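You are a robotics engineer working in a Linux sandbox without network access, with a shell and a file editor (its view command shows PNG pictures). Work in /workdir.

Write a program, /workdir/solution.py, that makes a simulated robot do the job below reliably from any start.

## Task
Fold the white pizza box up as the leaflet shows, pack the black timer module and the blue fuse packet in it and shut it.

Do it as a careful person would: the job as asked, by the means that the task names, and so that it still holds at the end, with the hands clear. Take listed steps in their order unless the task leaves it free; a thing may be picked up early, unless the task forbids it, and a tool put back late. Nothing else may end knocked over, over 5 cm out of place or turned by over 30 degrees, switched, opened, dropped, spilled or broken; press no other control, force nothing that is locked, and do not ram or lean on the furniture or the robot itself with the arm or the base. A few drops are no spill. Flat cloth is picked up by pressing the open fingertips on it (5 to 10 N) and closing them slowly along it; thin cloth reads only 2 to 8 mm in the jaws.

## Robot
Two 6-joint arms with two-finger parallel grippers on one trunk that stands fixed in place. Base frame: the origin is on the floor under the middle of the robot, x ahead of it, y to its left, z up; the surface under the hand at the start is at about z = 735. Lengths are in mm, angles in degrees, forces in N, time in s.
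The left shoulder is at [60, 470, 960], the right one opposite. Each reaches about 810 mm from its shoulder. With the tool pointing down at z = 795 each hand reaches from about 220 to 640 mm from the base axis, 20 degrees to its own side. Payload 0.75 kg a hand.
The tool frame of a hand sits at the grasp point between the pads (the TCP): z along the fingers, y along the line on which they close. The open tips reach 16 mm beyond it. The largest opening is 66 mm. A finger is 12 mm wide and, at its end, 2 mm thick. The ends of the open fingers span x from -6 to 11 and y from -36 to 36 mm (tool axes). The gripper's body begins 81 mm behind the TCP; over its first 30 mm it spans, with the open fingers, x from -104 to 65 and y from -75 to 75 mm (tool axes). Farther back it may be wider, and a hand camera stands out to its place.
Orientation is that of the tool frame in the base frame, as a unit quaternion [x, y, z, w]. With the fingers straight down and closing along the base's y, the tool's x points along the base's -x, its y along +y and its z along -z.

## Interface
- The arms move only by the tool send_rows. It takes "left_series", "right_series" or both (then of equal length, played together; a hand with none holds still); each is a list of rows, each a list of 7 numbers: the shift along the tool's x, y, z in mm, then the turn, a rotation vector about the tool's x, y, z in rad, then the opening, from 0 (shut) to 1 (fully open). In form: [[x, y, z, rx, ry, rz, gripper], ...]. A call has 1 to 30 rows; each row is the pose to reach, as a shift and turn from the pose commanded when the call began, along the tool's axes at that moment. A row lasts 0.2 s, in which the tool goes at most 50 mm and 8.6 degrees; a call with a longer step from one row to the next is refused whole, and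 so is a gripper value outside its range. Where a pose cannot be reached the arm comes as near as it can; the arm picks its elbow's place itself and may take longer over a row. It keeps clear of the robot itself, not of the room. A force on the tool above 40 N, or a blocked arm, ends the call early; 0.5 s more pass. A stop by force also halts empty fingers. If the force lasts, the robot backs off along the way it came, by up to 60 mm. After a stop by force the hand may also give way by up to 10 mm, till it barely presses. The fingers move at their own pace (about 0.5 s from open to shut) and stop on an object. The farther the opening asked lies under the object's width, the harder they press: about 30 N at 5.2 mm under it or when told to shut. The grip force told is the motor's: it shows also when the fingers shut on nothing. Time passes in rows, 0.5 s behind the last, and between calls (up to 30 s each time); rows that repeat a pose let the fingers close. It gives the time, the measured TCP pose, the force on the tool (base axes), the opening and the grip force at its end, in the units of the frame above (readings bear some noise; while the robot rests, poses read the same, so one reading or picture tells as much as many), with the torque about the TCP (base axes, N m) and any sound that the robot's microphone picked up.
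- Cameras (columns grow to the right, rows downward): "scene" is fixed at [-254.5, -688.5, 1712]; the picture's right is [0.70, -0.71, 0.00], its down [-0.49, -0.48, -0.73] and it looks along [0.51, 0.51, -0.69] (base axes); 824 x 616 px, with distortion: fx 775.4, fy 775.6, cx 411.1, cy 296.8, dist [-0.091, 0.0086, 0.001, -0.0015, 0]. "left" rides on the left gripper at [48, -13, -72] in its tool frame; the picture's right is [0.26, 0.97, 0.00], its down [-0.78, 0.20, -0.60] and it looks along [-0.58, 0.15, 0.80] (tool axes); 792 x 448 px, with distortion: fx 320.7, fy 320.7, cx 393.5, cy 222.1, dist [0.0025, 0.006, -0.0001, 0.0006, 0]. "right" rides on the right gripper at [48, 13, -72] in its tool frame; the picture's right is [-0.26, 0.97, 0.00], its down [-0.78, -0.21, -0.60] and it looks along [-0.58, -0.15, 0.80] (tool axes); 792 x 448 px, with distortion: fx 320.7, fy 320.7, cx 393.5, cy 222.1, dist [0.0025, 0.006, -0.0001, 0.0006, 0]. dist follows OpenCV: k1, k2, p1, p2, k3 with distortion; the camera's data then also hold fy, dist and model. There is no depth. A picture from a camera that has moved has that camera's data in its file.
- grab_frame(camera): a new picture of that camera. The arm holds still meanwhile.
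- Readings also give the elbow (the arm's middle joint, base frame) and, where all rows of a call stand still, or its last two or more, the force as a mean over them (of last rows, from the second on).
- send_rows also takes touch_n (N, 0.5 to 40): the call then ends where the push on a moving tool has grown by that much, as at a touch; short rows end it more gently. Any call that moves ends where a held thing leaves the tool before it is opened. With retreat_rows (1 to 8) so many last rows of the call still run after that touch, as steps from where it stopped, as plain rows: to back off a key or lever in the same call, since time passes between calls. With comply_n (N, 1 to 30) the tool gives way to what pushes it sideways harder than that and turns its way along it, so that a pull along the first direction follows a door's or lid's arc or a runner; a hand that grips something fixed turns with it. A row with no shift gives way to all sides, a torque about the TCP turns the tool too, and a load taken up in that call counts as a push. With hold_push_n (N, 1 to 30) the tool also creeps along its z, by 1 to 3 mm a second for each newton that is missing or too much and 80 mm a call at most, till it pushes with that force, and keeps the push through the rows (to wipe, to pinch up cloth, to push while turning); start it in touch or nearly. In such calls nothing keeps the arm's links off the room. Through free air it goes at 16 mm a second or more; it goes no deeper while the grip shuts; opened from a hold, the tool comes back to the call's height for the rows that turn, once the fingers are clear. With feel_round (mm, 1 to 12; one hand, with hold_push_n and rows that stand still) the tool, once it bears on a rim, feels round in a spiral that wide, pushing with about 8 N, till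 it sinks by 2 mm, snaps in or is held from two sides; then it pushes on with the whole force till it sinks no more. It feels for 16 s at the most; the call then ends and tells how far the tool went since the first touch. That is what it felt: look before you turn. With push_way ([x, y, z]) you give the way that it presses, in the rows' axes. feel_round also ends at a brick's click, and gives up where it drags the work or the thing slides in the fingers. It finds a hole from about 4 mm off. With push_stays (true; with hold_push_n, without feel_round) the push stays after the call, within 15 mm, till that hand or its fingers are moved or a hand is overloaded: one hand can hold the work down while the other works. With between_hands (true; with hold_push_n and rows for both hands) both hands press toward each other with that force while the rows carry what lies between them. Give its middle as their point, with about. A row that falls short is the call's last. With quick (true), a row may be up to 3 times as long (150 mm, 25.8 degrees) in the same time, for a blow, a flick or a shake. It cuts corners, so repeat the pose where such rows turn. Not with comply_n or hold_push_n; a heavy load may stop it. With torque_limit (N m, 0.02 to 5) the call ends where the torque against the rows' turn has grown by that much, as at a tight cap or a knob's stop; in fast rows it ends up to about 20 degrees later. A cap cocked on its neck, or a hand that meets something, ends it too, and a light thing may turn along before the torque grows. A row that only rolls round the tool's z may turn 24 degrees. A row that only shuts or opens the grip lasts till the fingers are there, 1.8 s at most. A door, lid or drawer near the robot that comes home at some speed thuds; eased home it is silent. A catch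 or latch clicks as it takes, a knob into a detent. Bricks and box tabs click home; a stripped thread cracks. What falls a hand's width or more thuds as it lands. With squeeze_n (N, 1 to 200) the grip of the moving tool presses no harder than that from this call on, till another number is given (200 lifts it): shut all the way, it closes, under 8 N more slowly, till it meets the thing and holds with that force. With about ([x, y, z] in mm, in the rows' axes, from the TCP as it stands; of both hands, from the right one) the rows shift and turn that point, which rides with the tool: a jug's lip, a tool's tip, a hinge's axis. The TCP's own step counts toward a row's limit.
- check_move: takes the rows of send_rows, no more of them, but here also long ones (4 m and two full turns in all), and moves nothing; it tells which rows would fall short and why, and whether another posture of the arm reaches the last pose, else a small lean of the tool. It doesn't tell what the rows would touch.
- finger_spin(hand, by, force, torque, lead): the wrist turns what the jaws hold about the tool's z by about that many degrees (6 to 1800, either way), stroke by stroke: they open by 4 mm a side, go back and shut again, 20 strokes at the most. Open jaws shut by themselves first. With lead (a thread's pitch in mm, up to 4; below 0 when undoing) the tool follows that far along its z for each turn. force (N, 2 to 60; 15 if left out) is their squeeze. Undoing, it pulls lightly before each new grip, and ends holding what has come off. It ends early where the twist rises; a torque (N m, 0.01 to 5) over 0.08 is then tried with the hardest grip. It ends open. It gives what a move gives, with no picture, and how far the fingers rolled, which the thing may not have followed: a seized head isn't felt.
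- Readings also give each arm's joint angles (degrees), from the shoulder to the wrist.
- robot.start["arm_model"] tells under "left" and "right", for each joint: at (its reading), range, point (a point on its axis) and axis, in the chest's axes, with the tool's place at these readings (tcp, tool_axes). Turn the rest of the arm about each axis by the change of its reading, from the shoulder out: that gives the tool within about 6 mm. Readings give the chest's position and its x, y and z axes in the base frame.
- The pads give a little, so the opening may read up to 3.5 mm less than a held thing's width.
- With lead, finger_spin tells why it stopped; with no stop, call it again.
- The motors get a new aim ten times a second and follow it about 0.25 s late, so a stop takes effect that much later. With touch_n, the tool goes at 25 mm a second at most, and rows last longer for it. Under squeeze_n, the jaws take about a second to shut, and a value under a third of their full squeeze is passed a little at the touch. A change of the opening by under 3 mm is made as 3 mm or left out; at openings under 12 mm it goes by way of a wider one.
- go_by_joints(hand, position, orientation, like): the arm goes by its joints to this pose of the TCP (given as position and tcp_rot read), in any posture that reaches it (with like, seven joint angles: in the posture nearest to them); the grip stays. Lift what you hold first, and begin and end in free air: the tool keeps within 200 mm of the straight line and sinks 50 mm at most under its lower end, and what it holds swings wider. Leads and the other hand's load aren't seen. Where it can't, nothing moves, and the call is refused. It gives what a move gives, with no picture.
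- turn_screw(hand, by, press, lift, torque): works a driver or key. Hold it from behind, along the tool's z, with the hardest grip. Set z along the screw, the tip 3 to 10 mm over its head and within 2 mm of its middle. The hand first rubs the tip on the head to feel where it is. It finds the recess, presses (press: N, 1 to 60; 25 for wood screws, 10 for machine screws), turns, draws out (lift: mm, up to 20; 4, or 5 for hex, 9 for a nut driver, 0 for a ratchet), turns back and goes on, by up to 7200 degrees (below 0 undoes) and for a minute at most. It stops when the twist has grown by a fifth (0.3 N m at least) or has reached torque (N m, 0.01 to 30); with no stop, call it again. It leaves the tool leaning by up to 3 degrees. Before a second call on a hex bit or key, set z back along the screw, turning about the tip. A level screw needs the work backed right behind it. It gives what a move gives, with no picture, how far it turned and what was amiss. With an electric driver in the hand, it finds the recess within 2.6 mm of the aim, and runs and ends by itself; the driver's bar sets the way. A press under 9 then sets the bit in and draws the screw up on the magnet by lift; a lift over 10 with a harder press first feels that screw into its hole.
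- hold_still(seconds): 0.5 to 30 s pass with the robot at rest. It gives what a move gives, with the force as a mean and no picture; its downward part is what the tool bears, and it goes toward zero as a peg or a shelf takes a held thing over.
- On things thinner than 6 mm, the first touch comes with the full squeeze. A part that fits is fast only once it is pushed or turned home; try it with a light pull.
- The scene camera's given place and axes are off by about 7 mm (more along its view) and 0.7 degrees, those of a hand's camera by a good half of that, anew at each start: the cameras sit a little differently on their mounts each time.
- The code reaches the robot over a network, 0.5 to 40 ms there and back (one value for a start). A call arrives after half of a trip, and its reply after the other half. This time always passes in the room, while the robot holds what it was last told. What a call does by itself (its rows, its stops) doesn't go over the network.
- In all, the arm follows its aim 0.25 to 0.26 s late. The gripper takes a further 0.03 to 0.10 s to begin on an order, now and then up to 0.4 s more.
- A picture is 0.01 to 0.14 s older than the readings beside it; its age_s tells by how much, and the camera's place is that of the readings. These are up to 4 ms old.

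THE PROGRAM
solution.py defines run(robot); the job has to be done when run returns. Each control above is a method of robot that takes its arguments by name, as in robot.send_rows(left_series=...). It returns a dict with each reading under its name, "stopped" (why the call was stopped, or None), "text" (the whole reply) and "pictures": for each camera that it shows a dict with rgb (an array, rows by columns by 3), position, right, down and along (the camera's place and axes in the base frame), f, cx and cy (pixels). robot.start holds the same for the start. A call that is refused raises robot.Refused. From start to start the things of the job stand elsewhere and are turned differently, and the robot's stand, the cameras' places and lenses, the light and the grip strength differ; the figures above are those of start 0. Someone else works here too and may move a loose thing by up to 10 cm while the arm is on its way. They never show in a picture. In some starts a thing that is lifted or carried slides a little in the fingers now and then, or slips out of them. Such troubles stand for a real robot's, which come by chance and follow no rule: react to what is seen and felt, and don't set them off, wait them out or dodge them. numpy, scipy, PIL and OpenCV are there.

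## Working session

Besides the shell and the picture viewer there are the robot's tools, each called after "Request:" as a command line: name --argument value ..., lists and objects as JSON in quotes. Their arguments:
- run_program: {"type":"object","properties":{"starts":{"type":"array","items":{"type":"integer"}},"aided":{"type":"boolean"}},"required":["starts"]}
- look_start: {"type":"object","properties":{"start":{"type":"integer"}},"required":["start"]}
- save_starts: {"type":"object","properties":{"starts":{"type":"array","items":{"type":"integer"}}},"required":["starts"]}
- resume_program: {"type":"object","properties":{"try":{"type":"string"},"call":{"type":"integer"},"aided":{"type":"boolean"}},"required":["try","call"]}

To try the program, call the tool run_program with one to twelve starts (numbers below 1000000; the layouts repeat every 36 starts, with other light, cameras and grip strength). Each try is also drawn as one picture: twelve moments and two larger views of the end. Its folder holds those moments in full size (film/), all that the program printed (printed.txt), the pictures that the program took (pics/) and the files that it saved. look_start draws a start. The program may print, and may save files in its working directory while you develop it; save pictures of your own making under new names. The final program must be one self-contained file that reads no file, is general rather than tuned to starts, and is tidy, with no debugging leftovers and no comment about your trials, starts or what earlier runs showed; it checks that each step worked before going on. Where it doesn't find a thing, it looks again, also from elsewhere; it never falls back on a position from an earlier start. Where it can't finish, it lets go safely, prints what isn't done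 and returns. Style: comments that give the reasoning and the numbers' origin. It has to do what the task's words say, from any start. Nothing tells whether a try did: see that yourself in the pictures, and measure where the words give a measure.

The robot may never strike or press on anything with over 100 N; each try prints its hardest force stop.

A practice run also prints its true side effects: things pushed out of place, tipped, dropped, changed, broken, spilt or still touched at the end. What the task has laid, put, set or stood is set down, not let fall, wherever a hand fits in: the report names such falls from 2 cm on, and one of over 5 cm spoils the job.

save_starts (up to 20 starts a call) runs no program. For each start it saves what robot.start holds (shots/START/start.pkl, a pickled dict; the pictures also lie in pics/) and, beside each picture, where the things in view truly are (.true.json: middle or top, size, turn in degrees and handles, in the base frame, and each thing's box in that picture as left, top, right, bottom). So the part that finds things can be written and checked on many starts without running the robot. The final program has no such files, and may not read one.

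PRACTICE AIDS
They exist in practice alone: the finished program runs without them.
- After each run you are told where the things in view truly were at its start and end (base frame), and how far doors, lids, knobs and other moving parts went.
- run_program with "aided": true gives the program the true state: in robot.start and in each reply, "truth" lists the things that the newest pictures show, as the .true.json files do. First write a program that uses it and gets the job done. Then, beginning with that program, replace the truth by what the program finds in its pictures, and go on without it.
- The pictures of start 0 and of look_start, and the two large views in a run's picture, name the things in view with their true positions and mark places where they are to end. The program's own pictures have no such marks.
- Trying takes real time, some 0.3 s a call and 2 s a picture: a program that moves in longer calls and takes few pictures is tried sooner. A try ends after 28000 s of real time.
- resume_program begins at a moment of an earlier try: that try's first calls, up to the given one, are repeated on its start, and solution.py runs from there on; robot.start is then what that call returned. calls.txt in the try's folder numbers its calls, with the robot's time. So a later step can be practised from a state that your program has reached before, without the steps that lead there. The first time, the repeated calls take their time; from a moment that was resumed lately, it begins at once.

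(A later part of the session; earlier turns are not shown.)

```bash
cd /workdir; mkdir -p src; cat > src/a_base.py <<'EOF'
import numpy as np, cv2
from scipy.spatial.transform import Rotation as Rot
from scipy.optimize import least_squares
from scipy.ndimage import map_coordinates

X, Y, Z = np.eye(3)
TABLE = 735.0
def unit(v):
    v = np.asarray(v, float); return v / np.linalg.norm(v)
def rmat(v):
    v = np.asarray(v, float); a = np.sqrt(v @ v)
    if a < 1e-9: return np.eye(3)
    x, y, z = v / a; K = np.array([[0, -z, y], [z, 0, -x], [-y, x, 0]])
    return np.eye(3) + np.sin(a) * K + (1 - np.cos(a)) * K @ K
def rvec(R): return Rot.from_matrix(R).as_rotvec()
def turn(axis, deg): return rmat(unit(axis) * np.radians(deg))
def sind(a): return np.sin(np.radians(a))
def cosd(a): return np.cos(np.radians(a))
def frame(z, y):
    z = unit(z); y = np.asarray(y, float); y = unit(y - z * (y @ z)); return np.column_stack([np.cross(y, z), y, z])
def leaning(way, tilt, y):
    return frame(-Z * cosd(tilt) + unit(np.asarray(way) * [1, 1, 0]) * sind(tilt), y)
DOWN = frame(-Z, Y)

SHOULDER = {'left': np.array([60., 470, 960]), 'right': np.array([60., -470, 960])}
SIGN = {'left': -1, 'right': 1}
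UPPER, KINK = np.hypot(59.5, 300), np.degrees(np.arctan2(59.5, 300))
def Rz(a):
    c, s = cosd(a), sind(a); return np.array([[c, -s, 0], [s, c, 0], [0, 0, 1]])
def Ry(a):
    c, s = cosd(a), sind(a); return np.array([[c, 0, s], [0, 1, 0], [-s, 0, c]])
def chain(hand, q):
    s = SIGN[hand]; S = SHOULDER[hand]
    R0 = Rz(s * q[0]); R1 = R0 @ Ry(q[1]); e = S + R1 @ [59.5, 0, 300]
    R2 = R1 @ Ry(q[2]); w = e + 300 * R2[:, 2]
    R3 = R2 @ Rz(s * q[3]); R = R3 @ Ry(q[4]) @ Rz(s * q[5])
    axes = np.array([s * Z, R0[:, 1], R0[:, 1], s * R2[:, 2], R3[:, 1], s * R[:, 2]])
    return w + 200 * R[:, 2], R, axes, np.array([S, S, e, w, w, w])
def solve(hand, p, R, like=None):
    s = SIGN[hand]; d = p - 200 * R[:, 2] - SHOULDER[hand]; reach = np.linalg.norm(d)
    L = np.clip(reach, 50, UPPER + 299.5)
    waist = np.degrees(np.arctan2(d[1], d[0]))
    shoulder = np.degrees(np.arctan2(np.hypot(d[0], d[1]), d[2]) - np.arccos((UPPER**2 + L * L - 300**2) / (2 * UPPER * L))) - KINK
    elbow = 180 - np.degrees(np.arccos((UPPER**2 + 300**2 - L * L) / (2 * UPPER * 300))) + KINK
    M = (Rz(waist) @ Ry(shoulder + elbow)).T @ R
    a, b, c = np.degrees([np.arctan2(M[1, 2], M[0, 2]), np.arccos(np.clip(M[2, 2], -1, 1)), np.arctan2(M[2, 1], -M[2, 0])])
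    q = np.array([s * waist, shoulder, elbow, s * a, b, s * c])
    if like is not None:
        both = [q, q * [1, 1, 1, 1, -1, 1] + [0, 0, 0, 180, 0, 180]]
        both = [like + (v - like + 180) % 360 - 180 for v in both]
        q = min(both, key=lambda v: np.abs(v - like).sum())
    return q, reach

MOUNT = {'left': (np.array([48.15, -12.8, -72.4]), rmat([-.544, -.419, 1.2635])),
         'right': (np.array([48.2, 12.83, -73.5]), rmat([-.448, -.5835, 1.7605]))}
GIVE = np.array([.8, .25, .3, 1., .8, 3.])
def finger(side, width=66.): return np.array([3.25, side * width / 2, 15.9])
TIP = finger(0)

class Arm:
    def __init__(self, bot, hand):
        self.bot, self.hand = bot, hand
        self.cal = np.zeros(17)
        self.cp, self.cR = self.read_pose()
        self.grip = self.width / 66
        self.way = np.zeros(6); self.trim = np.zeros(6)
        self.goal = self.pose(); self.load = np.zeros(3); self.last = None
    def read_pose(self):
        r = self.bot.reply
        return np.array(r[self.hand + '_position'], float), Rot.from_quat(r[self.hand + '_tcp_rot']).as_matrix()
    @property
    def q(self): return np.delete(np.array(self.bot.reply[self.hand + '_joint angles'], float), 2)
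    @property
    def width(self): return self.bot.reply[self.hand + '_grip_width']
    @property
    def force(self): return np.array(self.bot.reply[self.hand + '_ft_force'], float)
    def pose(self, q=None, cal=None):
        cal = self.cal if cal is None else cal
        p, R = chain(self.hand, (self.q if q is None else q) + cal[:6])[:2]
        B = rmat(np.radians([cal[15], cal[16], 0])); S = SHOULDER[self.hand]
        return S + B @ (p - S) + cal[12:15], B @ R
    def camera(self, q=None, cal=None):
        cal = self.cal if cal is None else cal
        p, R = self.pose(q, cal); m, M = MOUNT[self.hand]
        return p + R @ (m + cal[6:9]), R @ rmat(np.radians(cal[9:12])) @ M
    def point(self, off=TIP):
        p, R = self.pose(); return p + R @ off
    def joints_for(self, p, R, like=None):
        B = rmat(np.radians([self.cal[15], self.cal[16], 0])); S = SHOULDER[self.hand]
        q, reach = solve(self.hand, S + B.T @ (p - self.cal[12:15] - S), B.T @ R, None if like is None else like + self.cal[:6])
        return q - self.cal[:6], reach
    def aim(self, q, load, at):
        p, R, axes, pts = chain(self.hand, q)
        lever = lambda x: np.cross(axes, (x - pts) / 1000)
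        ge, gw = -lever(pts[2])[:, 2], -lever(pts[3])[:, 2]
        gt = -lever(pts[3] + 100 * R[:, 2] - 25 * R[:, 0])[:, 2]
        sag = np.array([0, 3.24 * ge[1] + 1.8 * (gw[1] - ge[1]) + 2 * (gt[1] - gw[1]), 2.05 * gw[2] + 1.0 * (gt[2] - gw[2]), 6.2 * gt[3], 3.3 * gt[4], 0])
        stick = np.array([.25, .18 + 1.15 * abs(gt[1]), .5, .16, .18, .33])
        return q - sag + GIVE * (lever(p + R @ at) @ load), stick
    def rows(self, path):
        rows = []; q = self.q
        if self.last is None: self.last = self.aim(q, np.zeros(3), TIP)[0]
        for p, R, grip, load, at in path:
            q, reach = self.joints_for(p, R, q)
            aim, stick = self.aim(q, load, at)
            self.way = np.clip(self.way + (aim - self.last) / 0.08, -1, 1); self.last = aim
            cp, cR = chain(self.hand, aim + stick * self.way + self.trim)[:2]
            rows.append([*map(float, self.cR.T @ (cp - self.cp)), *map(float, rvec(self.cR.T @ cR)), float(np.clip(grip, 0, 1))])
        self.cp, self.cR, self.grip, self.goal, self.load = cp, cR, grip, (p, R), load
        return rows
    def line(self, to=None, R=None, at=TIP, grip=None, load=None, step=25., swing=6., n=None, start=None):
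        p0, R0, g0, l0 = start[:4] if start else (*self.goal, self.grip, self.load)
        a = p0 + R0 @ at
        to = a if to is None else np.asarray(to, float); R = R0 if R is None else R
        load = np.zeros(3) if load is None else np.asarray(load, float); grip = g0 if grip is None else grip
        w = rvec(R0.T @ R); far = max(np.linalg.norm(to - a), np.linalg.norm(to - R @ at - p0))
        n = n or max(1, int(np.ceil(max(far / step, np.degrees(np.linalg.norm(w)) / swing))))
        out = []
        for t in np.arange(1, n + 1) / n:
            Rt = R0 @ rmat(w * t)
            out.append((a + (to - a) * t - Rt @ at, Rt, grip, l0 + (load - l0) * t, at))
        return out
    def play(self, path, **opt): return self.bot.play({self: path}, **opt)
    def go(self, *a, **k): return self.play(self.line(*a, **k))
    def shift(self, d, at=TIP, **k): return self.go(self.goal[0] + self.goal[1] @ at + d, at=at, **k)
    def jump(self, to, R, at=TIP):
        p = to - R @ at; q, reach = self.joints_for(p, R)
        self.last, stick = self.aim(q, np.zeros(3), at); self.trim[:] = 0
        self.cp, self.cR = chain(self.hand, self.last)[:2]
        self.way[:] = 0; self.goal = p, R; self.load = np.zeros(3)
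        self.bot.take(self.bot.robot.go_by_joints(hand=self.hand, position=self.cp.tolist(), orientation=Rot.from_matrix(self.cR).as_quat().tolist(), like=np.insert(q, 2, 0).tolist()))
    def settle(self, at=TIP, tol=1.0, tries=3):
        for _ in range(tries):
            p, R = self.goal
            if np.linalg.norm(self.point(at) - p - R @ at) < tol: break
            e = self.joints_for(p, R, self.q)[0] - self.q
            off = np.abs(e) > 0.09
            self.trim += np.where(off & (np.sign(e) * self.way > 0.9), np.clip(e, -.5, .5), 0)
            self.way = np.where(off, np.sign(e), self.way)
            self.play([(p, R, self.grip, self.load, at)])

class Bot:
    def __init__(self, robot):
        self.robot = robot; self.reply = dict(robot.start); self.sounds = []
        self.left, self.right = Arm(self, 'left'), Arm(self, 'right')
    def take(self, reply):
        self.reply.update(reply); return reply
    def play(self, paths, **opt):
        n = max(map(len, paths.values()))
        paths = {a: list(p) + [p[-1]] * (n - len(p)) for a, p in paths.items()}
        for i in range(0, n, 30):
            r = self.take(self.robot.send_rows(**{a.hand + '_series': a.rows(p[i:i + 30]) for a, p in paths.items()}, **opt))
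            if r['stopped']:
                for a in paths:
                    a.cp, a.cR = a.read_pose(); a.goal = a.pose(); a.load = np.zeros(3); a.last = None; a.way[:] = 0
                break
        return r
    def grab(self, name): return self.robot.grab_frame(camera=name)['pictures'][name]
EOF
cat > src/z_debug.py <<'EOF'

# ---------------- practice-only helpers
import builtins,traceback,pickle
np.set_printoptions(precision=1,suppress=True,linewidth=200)
_LOG=[];_REC=[];_N=[0];TRUTH={}
def print(*a): _LOG.append(' '.join(str(x) for x in a))
class _Spy:
    def __init__(s,r): s._r=r;s.start=r.start;s.Refused=r.Refused;_tr(r.start)
    def __getattr__(s,k):
        f=getattr(s._r,k)
        def g(**kw):
            _N[0]+=1
            r=f(**kw);_tr(r)
            if r.get('stopped'): print('  [stopped]',_N[0],r['stopped'][:140])
            for l in r['text'].split('\n'):
                if not l.startswith(('left','right','time','chest','taken')): print('  [txt]',_N[0],l[:140])
            _REC.append((k,kw,{a:b for a,b in r.items() if a not in('pictures','text')}))
            return r
        return g
def _tr(r):
    for e in r.get('truth') or []: TRUTH[e['name'].replace('white pizza box ','')]=dict(e,n=_N[0])
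def angles():
    b=TRUTH.get('white pizza box',{});last=max(e['n'] for e in TRUTH.values())
    return f'#{_N[0]} '+' '.join(f"{''.join(w[0] for w in n.split())}={e['now']:.0f}"+('?' if e['n']<last else '') for n,e in sorted(TRUTH.items()) if abs(e.get('now',0))>=0.8)+f" |{b.get('centre')} y{b.get('yaw')} t{b.get('tilt')}"
CAL={(0,'left'):[.75,.43,.09,-3.41,-2.07,-1.69,1.72,1.34,1.22,-.41,-.13,0,-6.16,-5.49,.46,.24,-.51],
(0,'right'):[-.27,.38,-.32,.93,-.07,-2.65,-1.58,.98,5.45,-.34,-.14,-.06,-1.47,-1.4,-.59,.3,-.12],
(33,'left'):[.27,-.13,-.98,-.87,-.12,-1.26,4.52,-2.97,-6.78,.03,.05,.04,-4.97,-.72,-1.88,.14,.47],
(33,'right'):[-.57,.04,.04,2.0,.5,-2.28,3.1,.1,-8.47,.21,.54,-.03,2.38,-2.51,-.05,.39,.08]}
def run(robot):
    try: main(_Spy(robot))
    except Exception: print(traceback.format_exc());builtins.print(traceback.format_exc()[-500:])
    open('log.txt','w').write('\n'.join(_LOG)+'\n');pickle.dump(_REC,open('rec.pkl','wb'))
EOF
cat > exp.py <<'EOF'
BP=[401.1,39.2,-3.2]
U=Rz(BP[2])@X;V=Rz(BP[2])@Y
def W(u,v,h): return np.array([BP[0],BP[1],735.])+U*u+V*v+Z*h
def loc(p): return Rz(-BP[2])@(p-W(0,0,0))
def main(robot):
    B=Bot(robot);L,R=B.left,B.right
    for A in(L,R): A.cal=np.array(CAL[33,A.hand],float);A.goal=A.pose()
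    L.go(grip=0,n=2)
    # left holds the base near the front crease, right scoops the inner wall
    t=W(-10,-80,3);d=unit((t-SHOULDER['left'])*[1,1,0]);RL=leaning(d,35,np.cross(Z,d))
    L.jump(t+Z*40,RL);L.go(t+Z*8);print('hover',loc(L.point()));L.settle();print('settled',loc(L.point()))
    L.go(t,load=-Z*12,n=3);print('held',loc(L.point()),L.force)
    f=finger(-1)
    for tilt,push in((10,5),(25,5),(45,5),(10,10),(25,10),(45,10)):
        RR=leaning(V,tilt,V);print('TRY',tilt,push,R.joints_for(W(0,-160,0)-RR@f,RR))
        if tilt==10 and push==5: R.jump(W(0,-160,40),RR,f)
        R.go(W(0,-160,8),RR,f);R.settle(f);print('hover',loc(R.point(f)))
        R.go(W(0,-158,1),at=f,load=-Z*2,n=3);print('land',loc(R.point(f)),R.force)
        R.go(W(0,-152.3,1),at=f,load=-Z*1.5+V*push,n=3);print('push',loc(R.point(f)),R.force)
        B.grab('right');print(angles())
        path=[]
        for a in np.arange(4,25,4):
            n=V*sind(a)+Z*cosd(a);r=-V*cosd(a)+Z*sind(a)
            path.append((W(0,-111.3,1)+r*41-RR@f,RR,1,-r*push+n*1.5,f))
        R.play(path);B.grab('right');print('lift',loc(R.point(f)),R.force,angles())
        if TRUTH['inner wall']['now']+TRUTH['wall top']['now']>8: break
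        R.go(W(0,-160,30),at=f)
    else: return
    for a in np.arange(30,131,20):
        n=V*sind(a)+Z*cosd(a);r=-V*cosd(a)+Z*sind(a)
        R.go(W(0,-108,1.5)+r*32-n*1.5,at=f,load=n*2,n=3);B.grab('right');print(a,loc(R.point(f)),R.force,angles())
    R.shift(-V*50+Z*40);B.grab('right');print(angles())
    B.take(robot.hold_still(seconds=10));B.grab('right');print(angles());B.grab('scene')
EOF
cat > mk.sh <<'EOF'
#!/bin/bash
cd /workdir; cat src/[a-y]_*.py src/z_debug.py ${1:-exp.py} > solution.py; python3 -m py_compile solution.py
EOF
cat > lg.sh <<'EOF'
#!/bin/bash
cd /workdir; N=$(ls runs | tail -1 | cut -d_ -f1); for d in runs/${N}_*; do echo "== $d"; cut -c1-${1:-170} $d/log.txt; done
EOF
chmod +x mk.sh lg.sh; ./mk.sh; python3 -c "
import numpy as np;print(np.load('true_poses.npy')[33]*[1,1,57.3])"
```

```text
[400.70895171  39.10863496  -3.43309531]
```

Request:
run_program --starts '[33]' --aided true

```text
start 33: the program ran to its end; ended at 7 s after 8 calls; force stops 0; side effects: ship box front is still touched; picture: runs/009_start33/film.png
truly, at the start (base frame, mm): white pizza box middle [401.0, 39.0, 736.0], turned -3.0 degrees; black timer module middle [427.0, -329.0, 752.0], turned -172.0 degrees; white pizza box inside top [401.0, 41.0, 738.0], turned -3.0 degrees; blue fuse packet middle [416.0, -250.0, 752.0], turned -172.0 degrees; white pizza box left side middle [288.0, 46.0, 736.0], turned to 0.0 degrees (shut 90.0, open 0.0); white pizza box left back ear middle [293.0, 128.0, 736.0], turned to 0.0 degrees (shut 90.0, open 0.0); white pizza box back wall middle [405.0, 122.0, 736.0], turned to -0.0 degrees (shut 90.0, open 0.0); white pizza box front wall middle [396.0, -44.0, 736.0], turned to -0.0 degrees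 (shut 90.0, open 0.0); white pizza box left front ear middle [283.0, -39.0, 736.0], turned to -0.0 degrees (shut 90.0, open 0.0); white pizza box wall top middle [394.0, -69.0, 736.0], turned to -0.0 degrees (shut 90.0, open 0.0); white pizza box inner wall middle [393.0, -93.0, 736.0], turned to 0.0 degrees (shut 90.0, open 0.0); white pizza box left lid wing middle [308.0, 209.0, 736.0], turned to 0.0 degrees (shut 90.0, open 0.0); white pizza box lid middle [410.0, 200.0, 736.0], turned to -0.0 degrees (shut 90.0, open 0.0); white pizza box right side middle [514.0, 32.0, 736.0], turned to 0.0 degrees (shut 90.0, open 0.0); small goods board middle [421.0, -284.0, 739.0], turned -172.0 degrees; white pizza box right back ear middle [518.0, 115.0, 736.0], turned to 0.0 degrees (shut 90.0, open 0.0)
truly, at the end (base frame, mm): white pizza box middle [401.0, 39.0, 737.0], turned -3.0 degrees; black timer module middle [427.0, -329.0, 752.0], turned -172.0 degrees; white pizza box inside top [401.0, 41.0, 738.0], turned -3.0 degrees; blue fuse packet middle [416.0, -250.0, 752.0], turned -172.0 degrees; white pizza box front wall middle [396.0, -44.0, 736.0], turned to 0.0 degrees (shut 90.0, open 0.0); white pizza box wall top middle [394.0, -69.0, 736.0], turned to 0.0 degrees (shut 90.0, open 0.0); white pizza box inner wall middle [393.0, -93.0, 736.0], turned to 0.0 degrees (shut 90.0, open 0.0); white pizza box left front ear middle [283.0, -39.0, 736.0], turned to 0.0 degrees (shut 90.0, open 0.0); white pizza box left side middle [288.0, 46.0, 737.0], turned to 0.0 degrees (shut 90.0, open 0.0); white pizza box right front ear middle [508.0, -53.0, 736.0], turned to 0.0 degrees (shut 90.0, open 0.0); white pizza box right side middle [514.0, 32.0, 737.0],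 turned to 0.0 degrees (shut 90.0, open 0.0); white pizza box back wall middle [405.0, 122.0, 737.0], turned to -0.0 degrees (shut 90.0, open 0.0); white pizza box left back ear middle [293.0, 128.0, 737.0], turned to 0.0 degrees (shut 90.0, open 0.0); white pizza box right back ear middle [518.0, 115.0, 737.0], turned to 0.0 degrees (shut 90.0, open 0.0); white pizza box lid middle [410.0, 200.0, 737.0], turned to -0.0 degrees (shut 90.0, open 0.0); white pizza box left lid wing middle [308.0, 209.0, 737.0], turned to 0.0 degrees (shut 90.0, open 0.0)
truly, parts that move: white pizza box left side turns from 90 (shut) to 0 (open) degrees: 0 at the start, 0 to 0 on the way, 0 at the end; white pizza box left back ear turns from 90 (shut) to 0 (open) degrees: 0 at the start, 0 to 0 on the way, 0 at the end; white pizza box back wall turns from 90 (shut) to 0 (open) degrees: -0 at the start, -0 to -0 on the way, -0 at the end; white pizza box front wall turns from 90 (shut) to 0 (open) degrees: -0 at the start, -0 to -0 on the way, 0 at the end; white pizza box left front ear turns from 90 (shut) to 0 (open) degrees: -0 at the start, -0 to -0 on the way, 0 at the end; white pizza box wall top turns from 90 (shut) to 0 (open) degrees: -0 at the start, -0 to -0 on the way, 0 at the end; white pizza box inner wall turns from 90 (shut) to 0 (open) degrees: 0 at the start, 0 to 0 on the way, 0 at the end; white pizza box left lid wing turns from 90 (shut) to 0 (open) degrees: 0 at the start, 0 to 0 on the way, 0 at the end
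rt(q, 2, 0).tolist()))
                  ~~~~~~~~~~~~~~~~~~~~~~~~~~~^^^^^^^^^^^^^^^^^^^^^^^^^^^^^^^^^^^^^^^^^^^^^^^^^^^^^^^^^^^^^^^^^^^^^^^^^^^^^^^^^^^^^^^^^^^^^^^^^^^^^^^^^^^^^^^^^^^^^^^^^^^^^^^^^^^^^^
  File "solution.py", line 171, in g
    r=f(**kw);_tr(r)
           ~~~~~~~~~~~~^^
Refused: it found no way there; nothing moved
```

```bash
cd /workdir; ./lg.sh
```

```text
== runs/009_start33
hover [ -6.5 -79.9  14. ]
settled [-11.1 -81.3  12. ]
held [-12.1 -77.4   5.6] [-4.8  4.9 22.1]
TRY 10 5 (array([46.7, 42.7, 86.2,  6.9, 43.5, 45.6]), np.float64(480.66132699766825))
Traceback (most recent call last):
  File "solution.py", line 188, in run
    try: main(_Spy(robot))
         ~~~~^^^^^^^^^^^^^
  File "solution.py", line 206, in main
    if tilt==10 and push==5: R.jump(W(0,-160,40),RR,f)
                             ~~~~~~^^^^^^^^^^^^^^^^^^^
  File "solution.py", line 131, in jump
    self.bot.take(self.bot.robot.go_by_joints(hand=self.hand, position=self.cp.tolist(), orientation=Rot.from_matrix(self.cR).as_quat().tolist(), like=np.insert(q, 2, 0).
                  ~~~~~~~~~~~~~~~~~~~~~~~~~~~^^^^^^^^^^^^^^^^^^^^^^^^^^^^^^^^^^^^^^^^^^^^^^^^^^^^^^^^^^^^^^^^^^^^^^^^^^^^^^^^^^^^^^^^^^^^^^^^^^^^^^^^^^^^^^^^^^^^^^^^^^^^^
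  File "solution.py", line 171, in g
    r=f(**kw);_tr(r)
Refused: it found no way there; nothing moved
```

```bash
cd /workdir; ls; cat src/a_base.py
```

```text
__pycache__
cam.py
exp.py
fit0.py
fit1.py
fit2.py
fit3.py
geo0.py
idk.py
idk2.py
idk3.py
idk4.py
kin.py
lg.sh
lib0.py
mk.sh
mont.py
pics
runs
shots
solution.py
src
start0
tmp
true_poses.npy
import numpy as np, cv2
from scipy.spatial.transform import Rotation as Rot
from scipy.optimize import least_squares
from scipy.ndimage import map_coordinates

X, Y, Z = np.eye(3)
TABLE = 735.0
def unit(v):
    v = np.asarray(v, float); return v / np.linalg.norm(v)
def rmat(v):
    v = np.asarray(v, float); a = np.sqrt(v @ v)
    if a < 1e-9: return np.eye(3)
    x, y, z = v / a; K = np.array([[0, -z, y], [z, 0, -x], [-y, x, 0]])
    return np.eye(3) + np.sin(a) * K + (1 - np.cos(a)) * K @ K
def rvec(R): return Rot.from_matrix(R).as_rotvec()
def turn(axis, deg): return rmat(unit(axis) * np.radians(deg))
def sind(a): return np.sin(np.radians(a))
def cosd(a): return np.cos(np.radians(a))
def frame(z, y):
    z = unit(z); y = np.asarray(y, float); y = unit(y - z * (y @ z)); return np.column_stack([np.cross(y, z), y, z])
def leaning(way, tilt, y):
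    return frame(-Z * cosd(tilt) + unit(np.asarray(way) * [1, 1, 0]) * sind(tilt), y)
DOWN = frame(-Z, Y)

SHOULDER = {'left': np.array([60., 470, 960]), 'right': np.array([60., -470, 960])}
SIGN = {'left': -1, 'right': 1}
UPPER, KINK = np.hypot(59.5, 300), np.degrees(np.arctan2(59.5, 300))
def Rz(a):
    c, s = cosd(a), sind(a); return np.array([[c, -s, 0], [s, c, 0], [0, 0, 1]])
def Ry(a):
    c, s = cosd(a), sind(a); return np.array([[c, 0, s], [0, 1, 0], [-s, 0, c]])
def chain(hand, q):
    s = SIGN[hand]; S = SHOULDER[hand]
    R0 = Rz(s * q[0]); R1 = R0 @ Ry(q[1]); e = S + R1 @ [59.5, 0, 300]
    R2 = R1 @ Ry(q[2]); w = e + 300 * R2[:, 2]
    R3 = R2 @ Rz(s * q[3]); R = R3 @ Ry(q[4]) @ Rz(s * q[5])
    axes = np.array([s * Z, R0[:, 1], R0[:, 1], s * R2[:, 2], R3[:, 1], s * R[:, 2]])
    return w + 200 * R[:, 2], R, axes, np.array([S, S, e, w, w, w])
def solve(hand, p, R, like=None):
    s = SIGN[hand]; d = p - 200 * R[:, 2] - SHOULDER[hand]; reach = np.linalg.norm(d)
    L = np.clip(reach, 50, UPPER + 299.5)
    waist = np.degrees(np.arctan2(d[1], d[0]))
    shoulder = np.degrees(np.arctan2(np.hypot(d[0], d[1]), d[2]) - np.arccos((UPPER**2 + L * L - 300**2) / (2 * UPPER * L))) - KINK
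    elbow = 180 - np.degrees(np.arccos((UPPER**2 + 300**2 - L * L) / (2 * UPPER * 300))) + KINK
    M = (Rz(waist) @ Ry(shoulder + elbow)).T @ R
    a, b, c = np.degrees([np.arctan2(M[1, 2], M[0, 2]), np.arccos(np.clip(M[2, 2], -1, 1)), np.arctan2(M[2, 1], -M[2, 0])])
    q = np.array([s * waist, shoulder, elbow, s * a, b, s * c])
    if like is not None:
        both = [q, q * [1, 1, 1, 1, -1, 1] + [0, 0, 0, 180, 0, 180]]
        both = [like + (v - like + 180) % 360 - 180 for v in both]
        q = min(both, key=lambda v: np.abs(v - like).sum())
    return q, reach

MOUNT = {'left': (np.array([48.15, -12.8, -72.4]), rmat([-.544, -.419, 1.2635])),
         'right': (np.array([48.2, 12.83, -73.5]), rmat([-.448, -.5835, 1.7605]))}
GIVE = np.array([.8, .25, .3, 1., .8, 3.])
def finger(side, width=66.): return np.array([3.25, side * width / 2, 15.9])
TIP = finger(0)

class Arm:
    def __init__(self, bot, hand):
        self.bot, self.hand = bot, hand
        self.cal = np.zeros(17)
        self.cp, self.cR = self.read_pose()
        self.grip = self.width / 66
        self.way = np.zeros(6); self.trim = np.zeros(6)
        self.goal = self.pose(); self.load = np.zeros(3); self.last = None
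    def read_pose(self):
        r = self.bot.reply
        return np.array(r[self.hand + '_position'], float), Rot.from_quat(r[self.hand + '_tcp_rot']).as_matrix()
    @property
    def q(self): return np.delete(np.array(self.bot.reply[self.hand + '_joint angles'], float), 2)
    @property
    def width(self): return self.bot.reply[self.hand + '_grip_width']
    @property
    def force(self): return np.array(self.bot.reply[self.hand + '_ft_force'], float)
    def pose(self, q=None, cal=None):
        cal = self.cal if cal is None else cal
        p, R = chain(self.hand, (self.q if q is None else q) + cal[:6])[:2]
        B = rmat(np.radians([cal[15], cal[16], 0])); S = SHOULDER[self.hand]
        return S + B @ (p - S) + cal[12:15], B @ R
    def camera(self, q=None, cal=None):
        cal = self.cal if cal is None else cal
        p, R = self.pose(q, cal); m, M = MOUNT[self.hand]
        return p + R @ (m + cal[6:9]), R @ rmat(np.radians(cal[9:12])) @ M
    def point(self, off=TIP):
        p, R = self.pose(); return p + R @ off
    def joints_for(self, p, R, like=None):
        B = rmat(np.radians([self.cal[15], self.cal[16], 0])); S = SHOULDER[self.hand]
        q, reach = solve(self.hand, S + B.T @ (p - self.cal[12:15] - S), B.T @ R, None if like is None else like + self.cal[:6])
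        return q - self.cal[:6], reach
    def aim(self, q, load, at):
        p, R, axes, pts = chain(self.hand, q)
        lever = lambda x: np.cross(axes, (x - pts) / 1000)
        ge, gw = -lever(pts[2])[:, 2], -lever(pts[3])[:, 2]
        gt = -lever(pts[3] + 100 * R[:, 2] - 25 * R[:, 0])[:, 2]
        sag = np.array([0, 3.24 * ge[1] + 1.8 * (gw[1] - ge[1]) + 2 * (gt[1] - gw[1]), 2.05 * gw[2] + 1.0 * (gt[2] - gw[2]), 6.2 * gt[3], 3.3 * gt[4], 0])
        stick = np.array([.25, .18 + 1.15 * abs(gt[1]), .5, .16, .18, .33])
        return q - sag + GIVE * (lever(p + R @ at) @ load), stick
    def rows(self, path):
        rows = []; q = self.q
        if self.last is None: self.last = self.aim(q, np.zeros(3), TIP)[0]
        for p, R, grip, load, at in path:
            q, reach = self.joints_for(p, R, q)
            aim, stick = self.aim(q, load, at)
            self.way = np.clip(self.way + (aim - self.last) / 0.08, -1, 1); self.last = aim
            cp, cR = chain(self.hand, aim + stick * self.way + self.trim)[:2]
            rows.append([*map(float, self.cR.T @ (cp - self.cp)), *map(float, rvec(self.cR.T @ cR)), float(np.clip(grip, 0, 1))])
        self.cp, self.cR, self.grip, self.goal, self.load = cp, cR, grip, (p, R), load
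        return rows
    def line(self, to=None, R=None, at=TIP, grip=None, load=None, step=25., swing=6., n=None, start=None):
        p0, R0, g0, l0 = start[:4] if start else (*self.goal, self.grip, self.load)
        a = p0 + R0 @ at
        to = a if to is None else np.asarray(to, float); R = R0 if R is None else R
        load = np.zeros(3) if load is None else np.asarray(load, float); grip = g0 if grip is None else grip
        w = rvec(R0.T @ R); far = max(np.linalg.norm(to - a), np.linalg.norm(to - R @ at - p0))
        n = n or max(1, int(np.ceil(max(far / step, np.degrees(np.linalg.norm(w)) / swing))))
        out = []
        for t in np.arange(1, n + 1) / n:
            Rt = R0 @ rmat(w * t)
            out.append((a + (to - a) * t - Rt @ at, Rt, grip, l0 + (load - l0) * t, at))
        return out
    def play(self, path, **opt): return self.bot.play({self: path}, **opt)
    def go(self, *a, **k): return self.play(self.line(*a, **k))
    def shift(self, d, at=TIP, **k): return self.go(self.goal[0] + self.goal[1] @ at + d, at=at, **k)
    def jump(self, to, R, at=TIP):
        p = to - R @ at; q, reach = self.joints_for(p, R)
        self.last, stick = self.aim(q, np.zeros(3), at); self.trim[:] = 0
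        self.cp, self.cR = chain(self.hand, self.last)[:2]
        self.way[:] = 0; self.goal = p, R; self.load = np.zeros(3)
        self.bot.take(self.bot.robot.go_by_joints(hand=self.hand, position=self.cp.tolist(), orientation=Rot.from_matrix(self.cR).as_quat().tolist(), like=np.insert(q, 2, 0).tolist()))
    def settle(self, at=TIP, tol=1.0, tries=3):
        for _ in range(tries):
            p, R = self.goal
            if np.linalg.norm(self.point(at) - p - R @ at) < tol: break
            e = self.joints_for(p, R, self.q)[0] - self.q
            off = np.abs(e) > 0.09
            self.trim += np.where(off & (np.sign(e) * self.way > 0.9), np.clip(e, -.5, .5), 0)
            self.way = np.where(off, np.sign(e), self.way)
            self.play([(p, R, self.grip, self.load, at)])

class Bot:
    def __init__(self, robot):
        self.robot = robot; self.reply = dict(robot.start); self.sounds = []
        self.left, self.right = Arm(self, 'left'), Arm(self, 'right')
    def take(self, reply):
        self.reply.update(reply); return reply
    def play(self, paths, **opt):
        n = max(map(len, paths.values()))
        paths = {a: list(p) + [p[-1]] * (n - len(p)) for a, p in paths.items()}
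        for i in range(0, n, 30):
            r = self.take(self.robot.send_rows(**{a.hand + '_series': a.rows(p[i:i + 30]) for a, p in paths.items()}, **opt))
            if r['stopped']:
                for a in paths:
                    a.cp, a.cR = a.read_pose(); a.goal = a.pose(); a.load = np.zeros(3); a.last = None; a.way[:] = 0
                break
        return r
    def grab(self, name): return self.robot.grab_frame(camera=name)['pictures'][name]
```

```bash
cd /workdir; cat src/z_debug.py; cat exp.py; cat mk.sh lg.sh; ls runs runs/009_start33
```

```text
# ---------------- practice-only helpers
import builtins,traceback,pickle
np.set_printoptions(precision=1,suppress=True,linewidth=200)
_LOG=[];_REC=[];_N=[0];TRUTH={}
def print(*a): _LOG.append(' '.join(str(x) for x in a))
class _Spy:
    def __init__(s,r): s._r=r;s.start=r.start;s.Refused=r.Refused;_tr(r.start)
    def __getattr__(s,k):
        f=getattr(s._r,k)
        def g(**kw):
            _N[0]+=1
            r=f(**kw);_tr(r)
            if r.get('stopped'): print('  [stopped]',_N[0],r['stopped'][:140])
            for l in r['text'].split('\n'):
                if not l.startswith(('left','right','time','chest','taken')): print('  [txt]',_N[0],l[:140])
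            _REC.append((k,kw,{a:b for a,b in r.items() if a not in('pictures','text')}))
            return r
        return g
def _tr(r):
    for e in r.get('truth') or []: TRUTH[e['name'].replace('white pizza box ','')]=dict(e,n=_N[0])
def angles():
    b=TRUTH.get('white pizza box',{});last=max(e['n'] for e in TRUTH.values())
    return f'#{_N[0]} '+' '.join(f"{''.join(w[0] for w in n.split())}={e['now']:.0f}"+('?' if e['n']<last else '') for n,e in sorted(TRUTH.items()) if abs(e.get('now',0))>=0.8)+f" |{b.get('centre')} y{b.get('yaw')} t{b.get('tilt')}"
CAL={(0,'left'):[.75,.43,.09,-3.41,-2.07,-1.69,1.72,1.34,1.22,-.41,-.13,0,-6.16,-5.49,.46,.24,-.51],
(0,'right'):[-.27,.38,-.32,.93,-.07,-2.65,-1.58,.98,5.45,-.34,-.14,-.06,-1.47,-1.4,-.59,.3,-.12],
(33,'left'):[.27,-.13,-.98,-.87,-.12,-1.26,4.52,-2.97,-6.78,.03,.05,.04,-4.97,-.72,-1.88,.14,.47],
(33,'right'):[-.57,.04,.04,2.0,.5,-2.28,3.1,.1,-8.47,.21,.54,-.03,2.38,-2.51,-.05,.39,.08]}
def run(robot):
    try: main(_Spy(robot))
    except Exception: print(traceback.format_exc());builtins.print(traceback.format_exc()[-500:])
    open('log.txt','w').write('\n'.join(_LOG)+'\n');pickle.dump(_REC,open('rec.pkl','wb'))
BP=[401.1,39.2,-3.2]
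U=Rz(BP[2])@X;V=Rz(BP[2])@Y
def W(u,v,h): return np.array([BP[0],BP[1],735.])+U*u+V*v+Z*h
def loc(p): return Rz(-BP[2])@(p-W(0,0,0))
def main(robot):
    B=Bot(robot);L,R=B.left,B.right
    for A in(L,R): A.cal=np.array(CAL[33,A.hand],float);A.goal=A.pose()
    L.go(grip=0,n=2)
    # left holds the base near the front crease, right scoops the inner wall
    t=W(-10,-80,3);d=unit((t-SHOULDER['left'])*[1,1,0]);RL=leaning(d,35,np.cross(Z,d))
    L.jump(t+Z*40,RL);L.go(t+Z*8);print('hover',loc(L.point()));L.settle();print('settled',loc(L.point()))
    L.go(t,load=-Z*12,n=3);print('held',loc(L.point()),L.force)
    f=finger(-1)
    for tilt,push in((10,5),(25,5),(45,5),(10,10),(25,10),(45,10)):
        RR=leaning(V,tilt,V);print('TRY',tilt,push,R.joints_for(W(0,-160,0)-RR@f,RR))
        if tilt==10 and push==5: R.jump(W(0,-160,40),RR,f)
        R.go(W(0,-160,8),RR,f);R.settle(f);print('hover',loc(R.point(f)))
        R.go(W(0,-158,1),at=f,load=-Z*2,n=3);print('land',loc(R.point(f)),R.force)
        R.go(W(0,-152.3,1),at=f,load=-Z*1.5+V*push,n=3);print('push',loc(R.point(f)),R.force)
        B.grab('right');print(angles())
        path=[]
        for a in np.arange(4,25,4):
            n=V*sind(a)+Z*cosd(a);r=-V*cosd(a)+Z*sind(a)
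            path.append((W(0,-111.3,1)+r*41-RR@f,RR,1,-r*push+n*1.5,f))
        R.play(path);B.grab('right');print('lift',loc(R.point(f)),R.force,angles())
        if TRUTH['inner wall']['now']+TRUTH['wall top']['now']>8: break
        R.go(W(0,-160,30),at=f)
    else: return
    for a in np.arange(30,131,20):
        n=V*sind(a)+Z*cosd(a);r=-V*cosd(a)+Z*sind(a)
        R.go(W(0,-108,1.5)+r*32-n*1.5,at=f,load=n*2,n=3);B.grab('right');print(a,loc(R.point(f)),R.force,angles())
    R.shift(-V*50+Z*40);B.grab('right');print(angles())
    B.take(robot.hold_still(seconds=10));B.grab('right');print(angles());B.grab('scene')
#!/bin/bash
cd /workdir; cat src/[a-y]_*.py src/z_debug.py ${1:-exp.py} > solution.py; python3 -m py_compile solution.py
#!/bin/bash
cd /workdir; N=$(ls runs | tail -1 | cut -d_ -f1); for d in runs/${N}_*; do echo "== $d"; cut -c1-${1:-170} $d/log.txt; done
runs:
002_start1
004_start0
005_start0
006_start0
007_start0
008_start0
008_start33
009_start33

runs/009_start33:
calls.txt
film
film.png
log.txt
pics
printed.txt
rec.pkl
solution.py
```

View /workdir/start0/pics/000_scene.png

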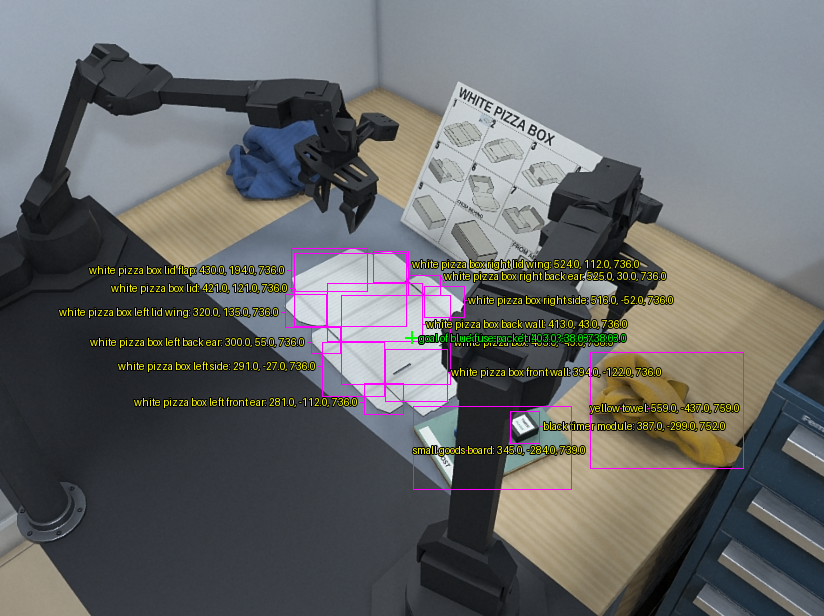

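View /workdir/runs/009_start33/film.png

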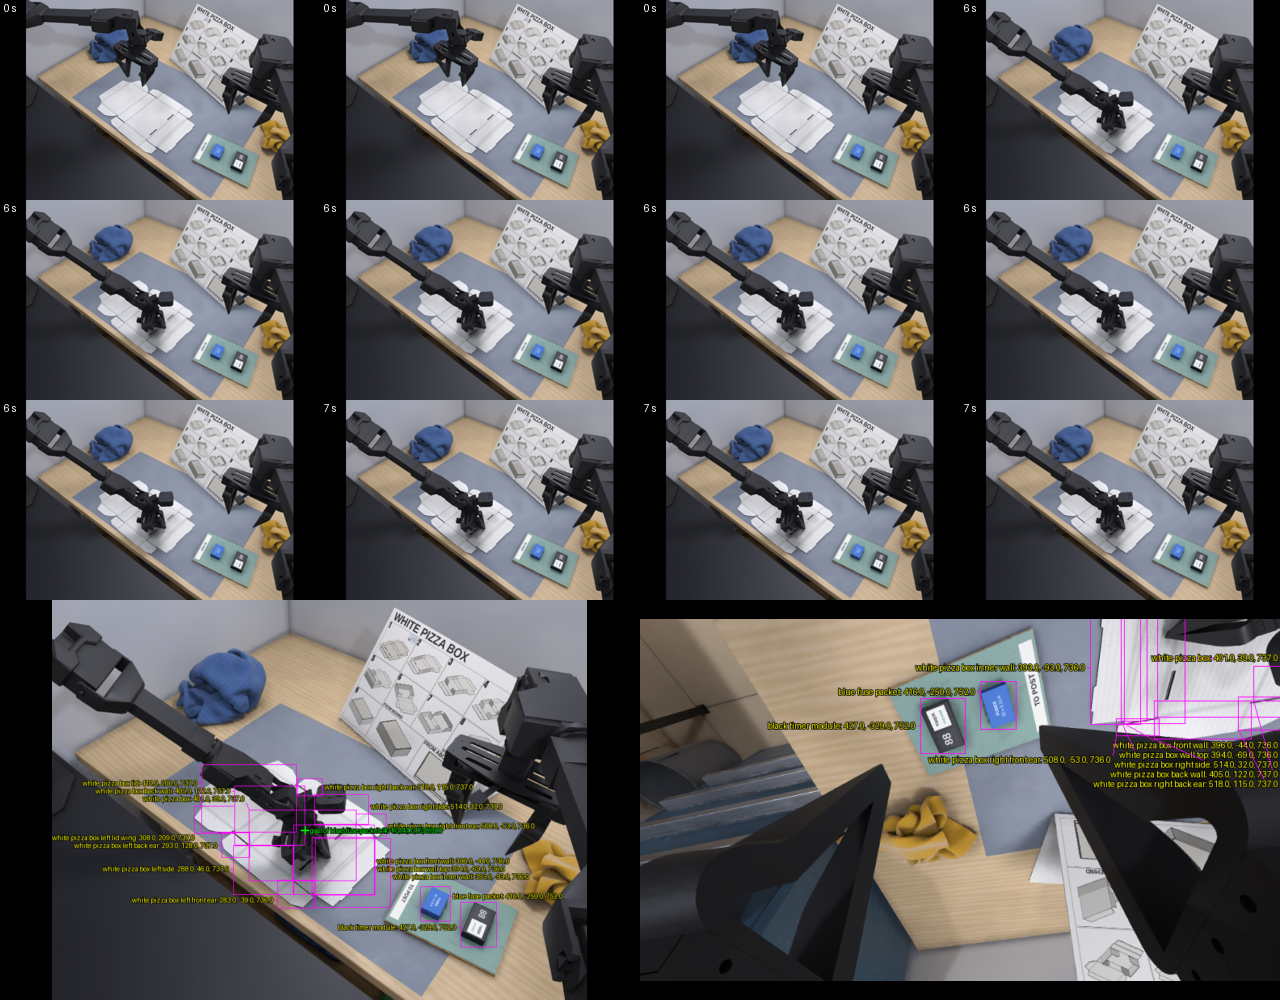

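```bash
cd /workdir
sed -i 's/t=W(-10,-80,3)/t=W(-10,0,3)/; s/load=-Z\*12,n=3/load=-Z*7,n=3/' exp.py; ./mk.sh
```

```text
(no output)
```

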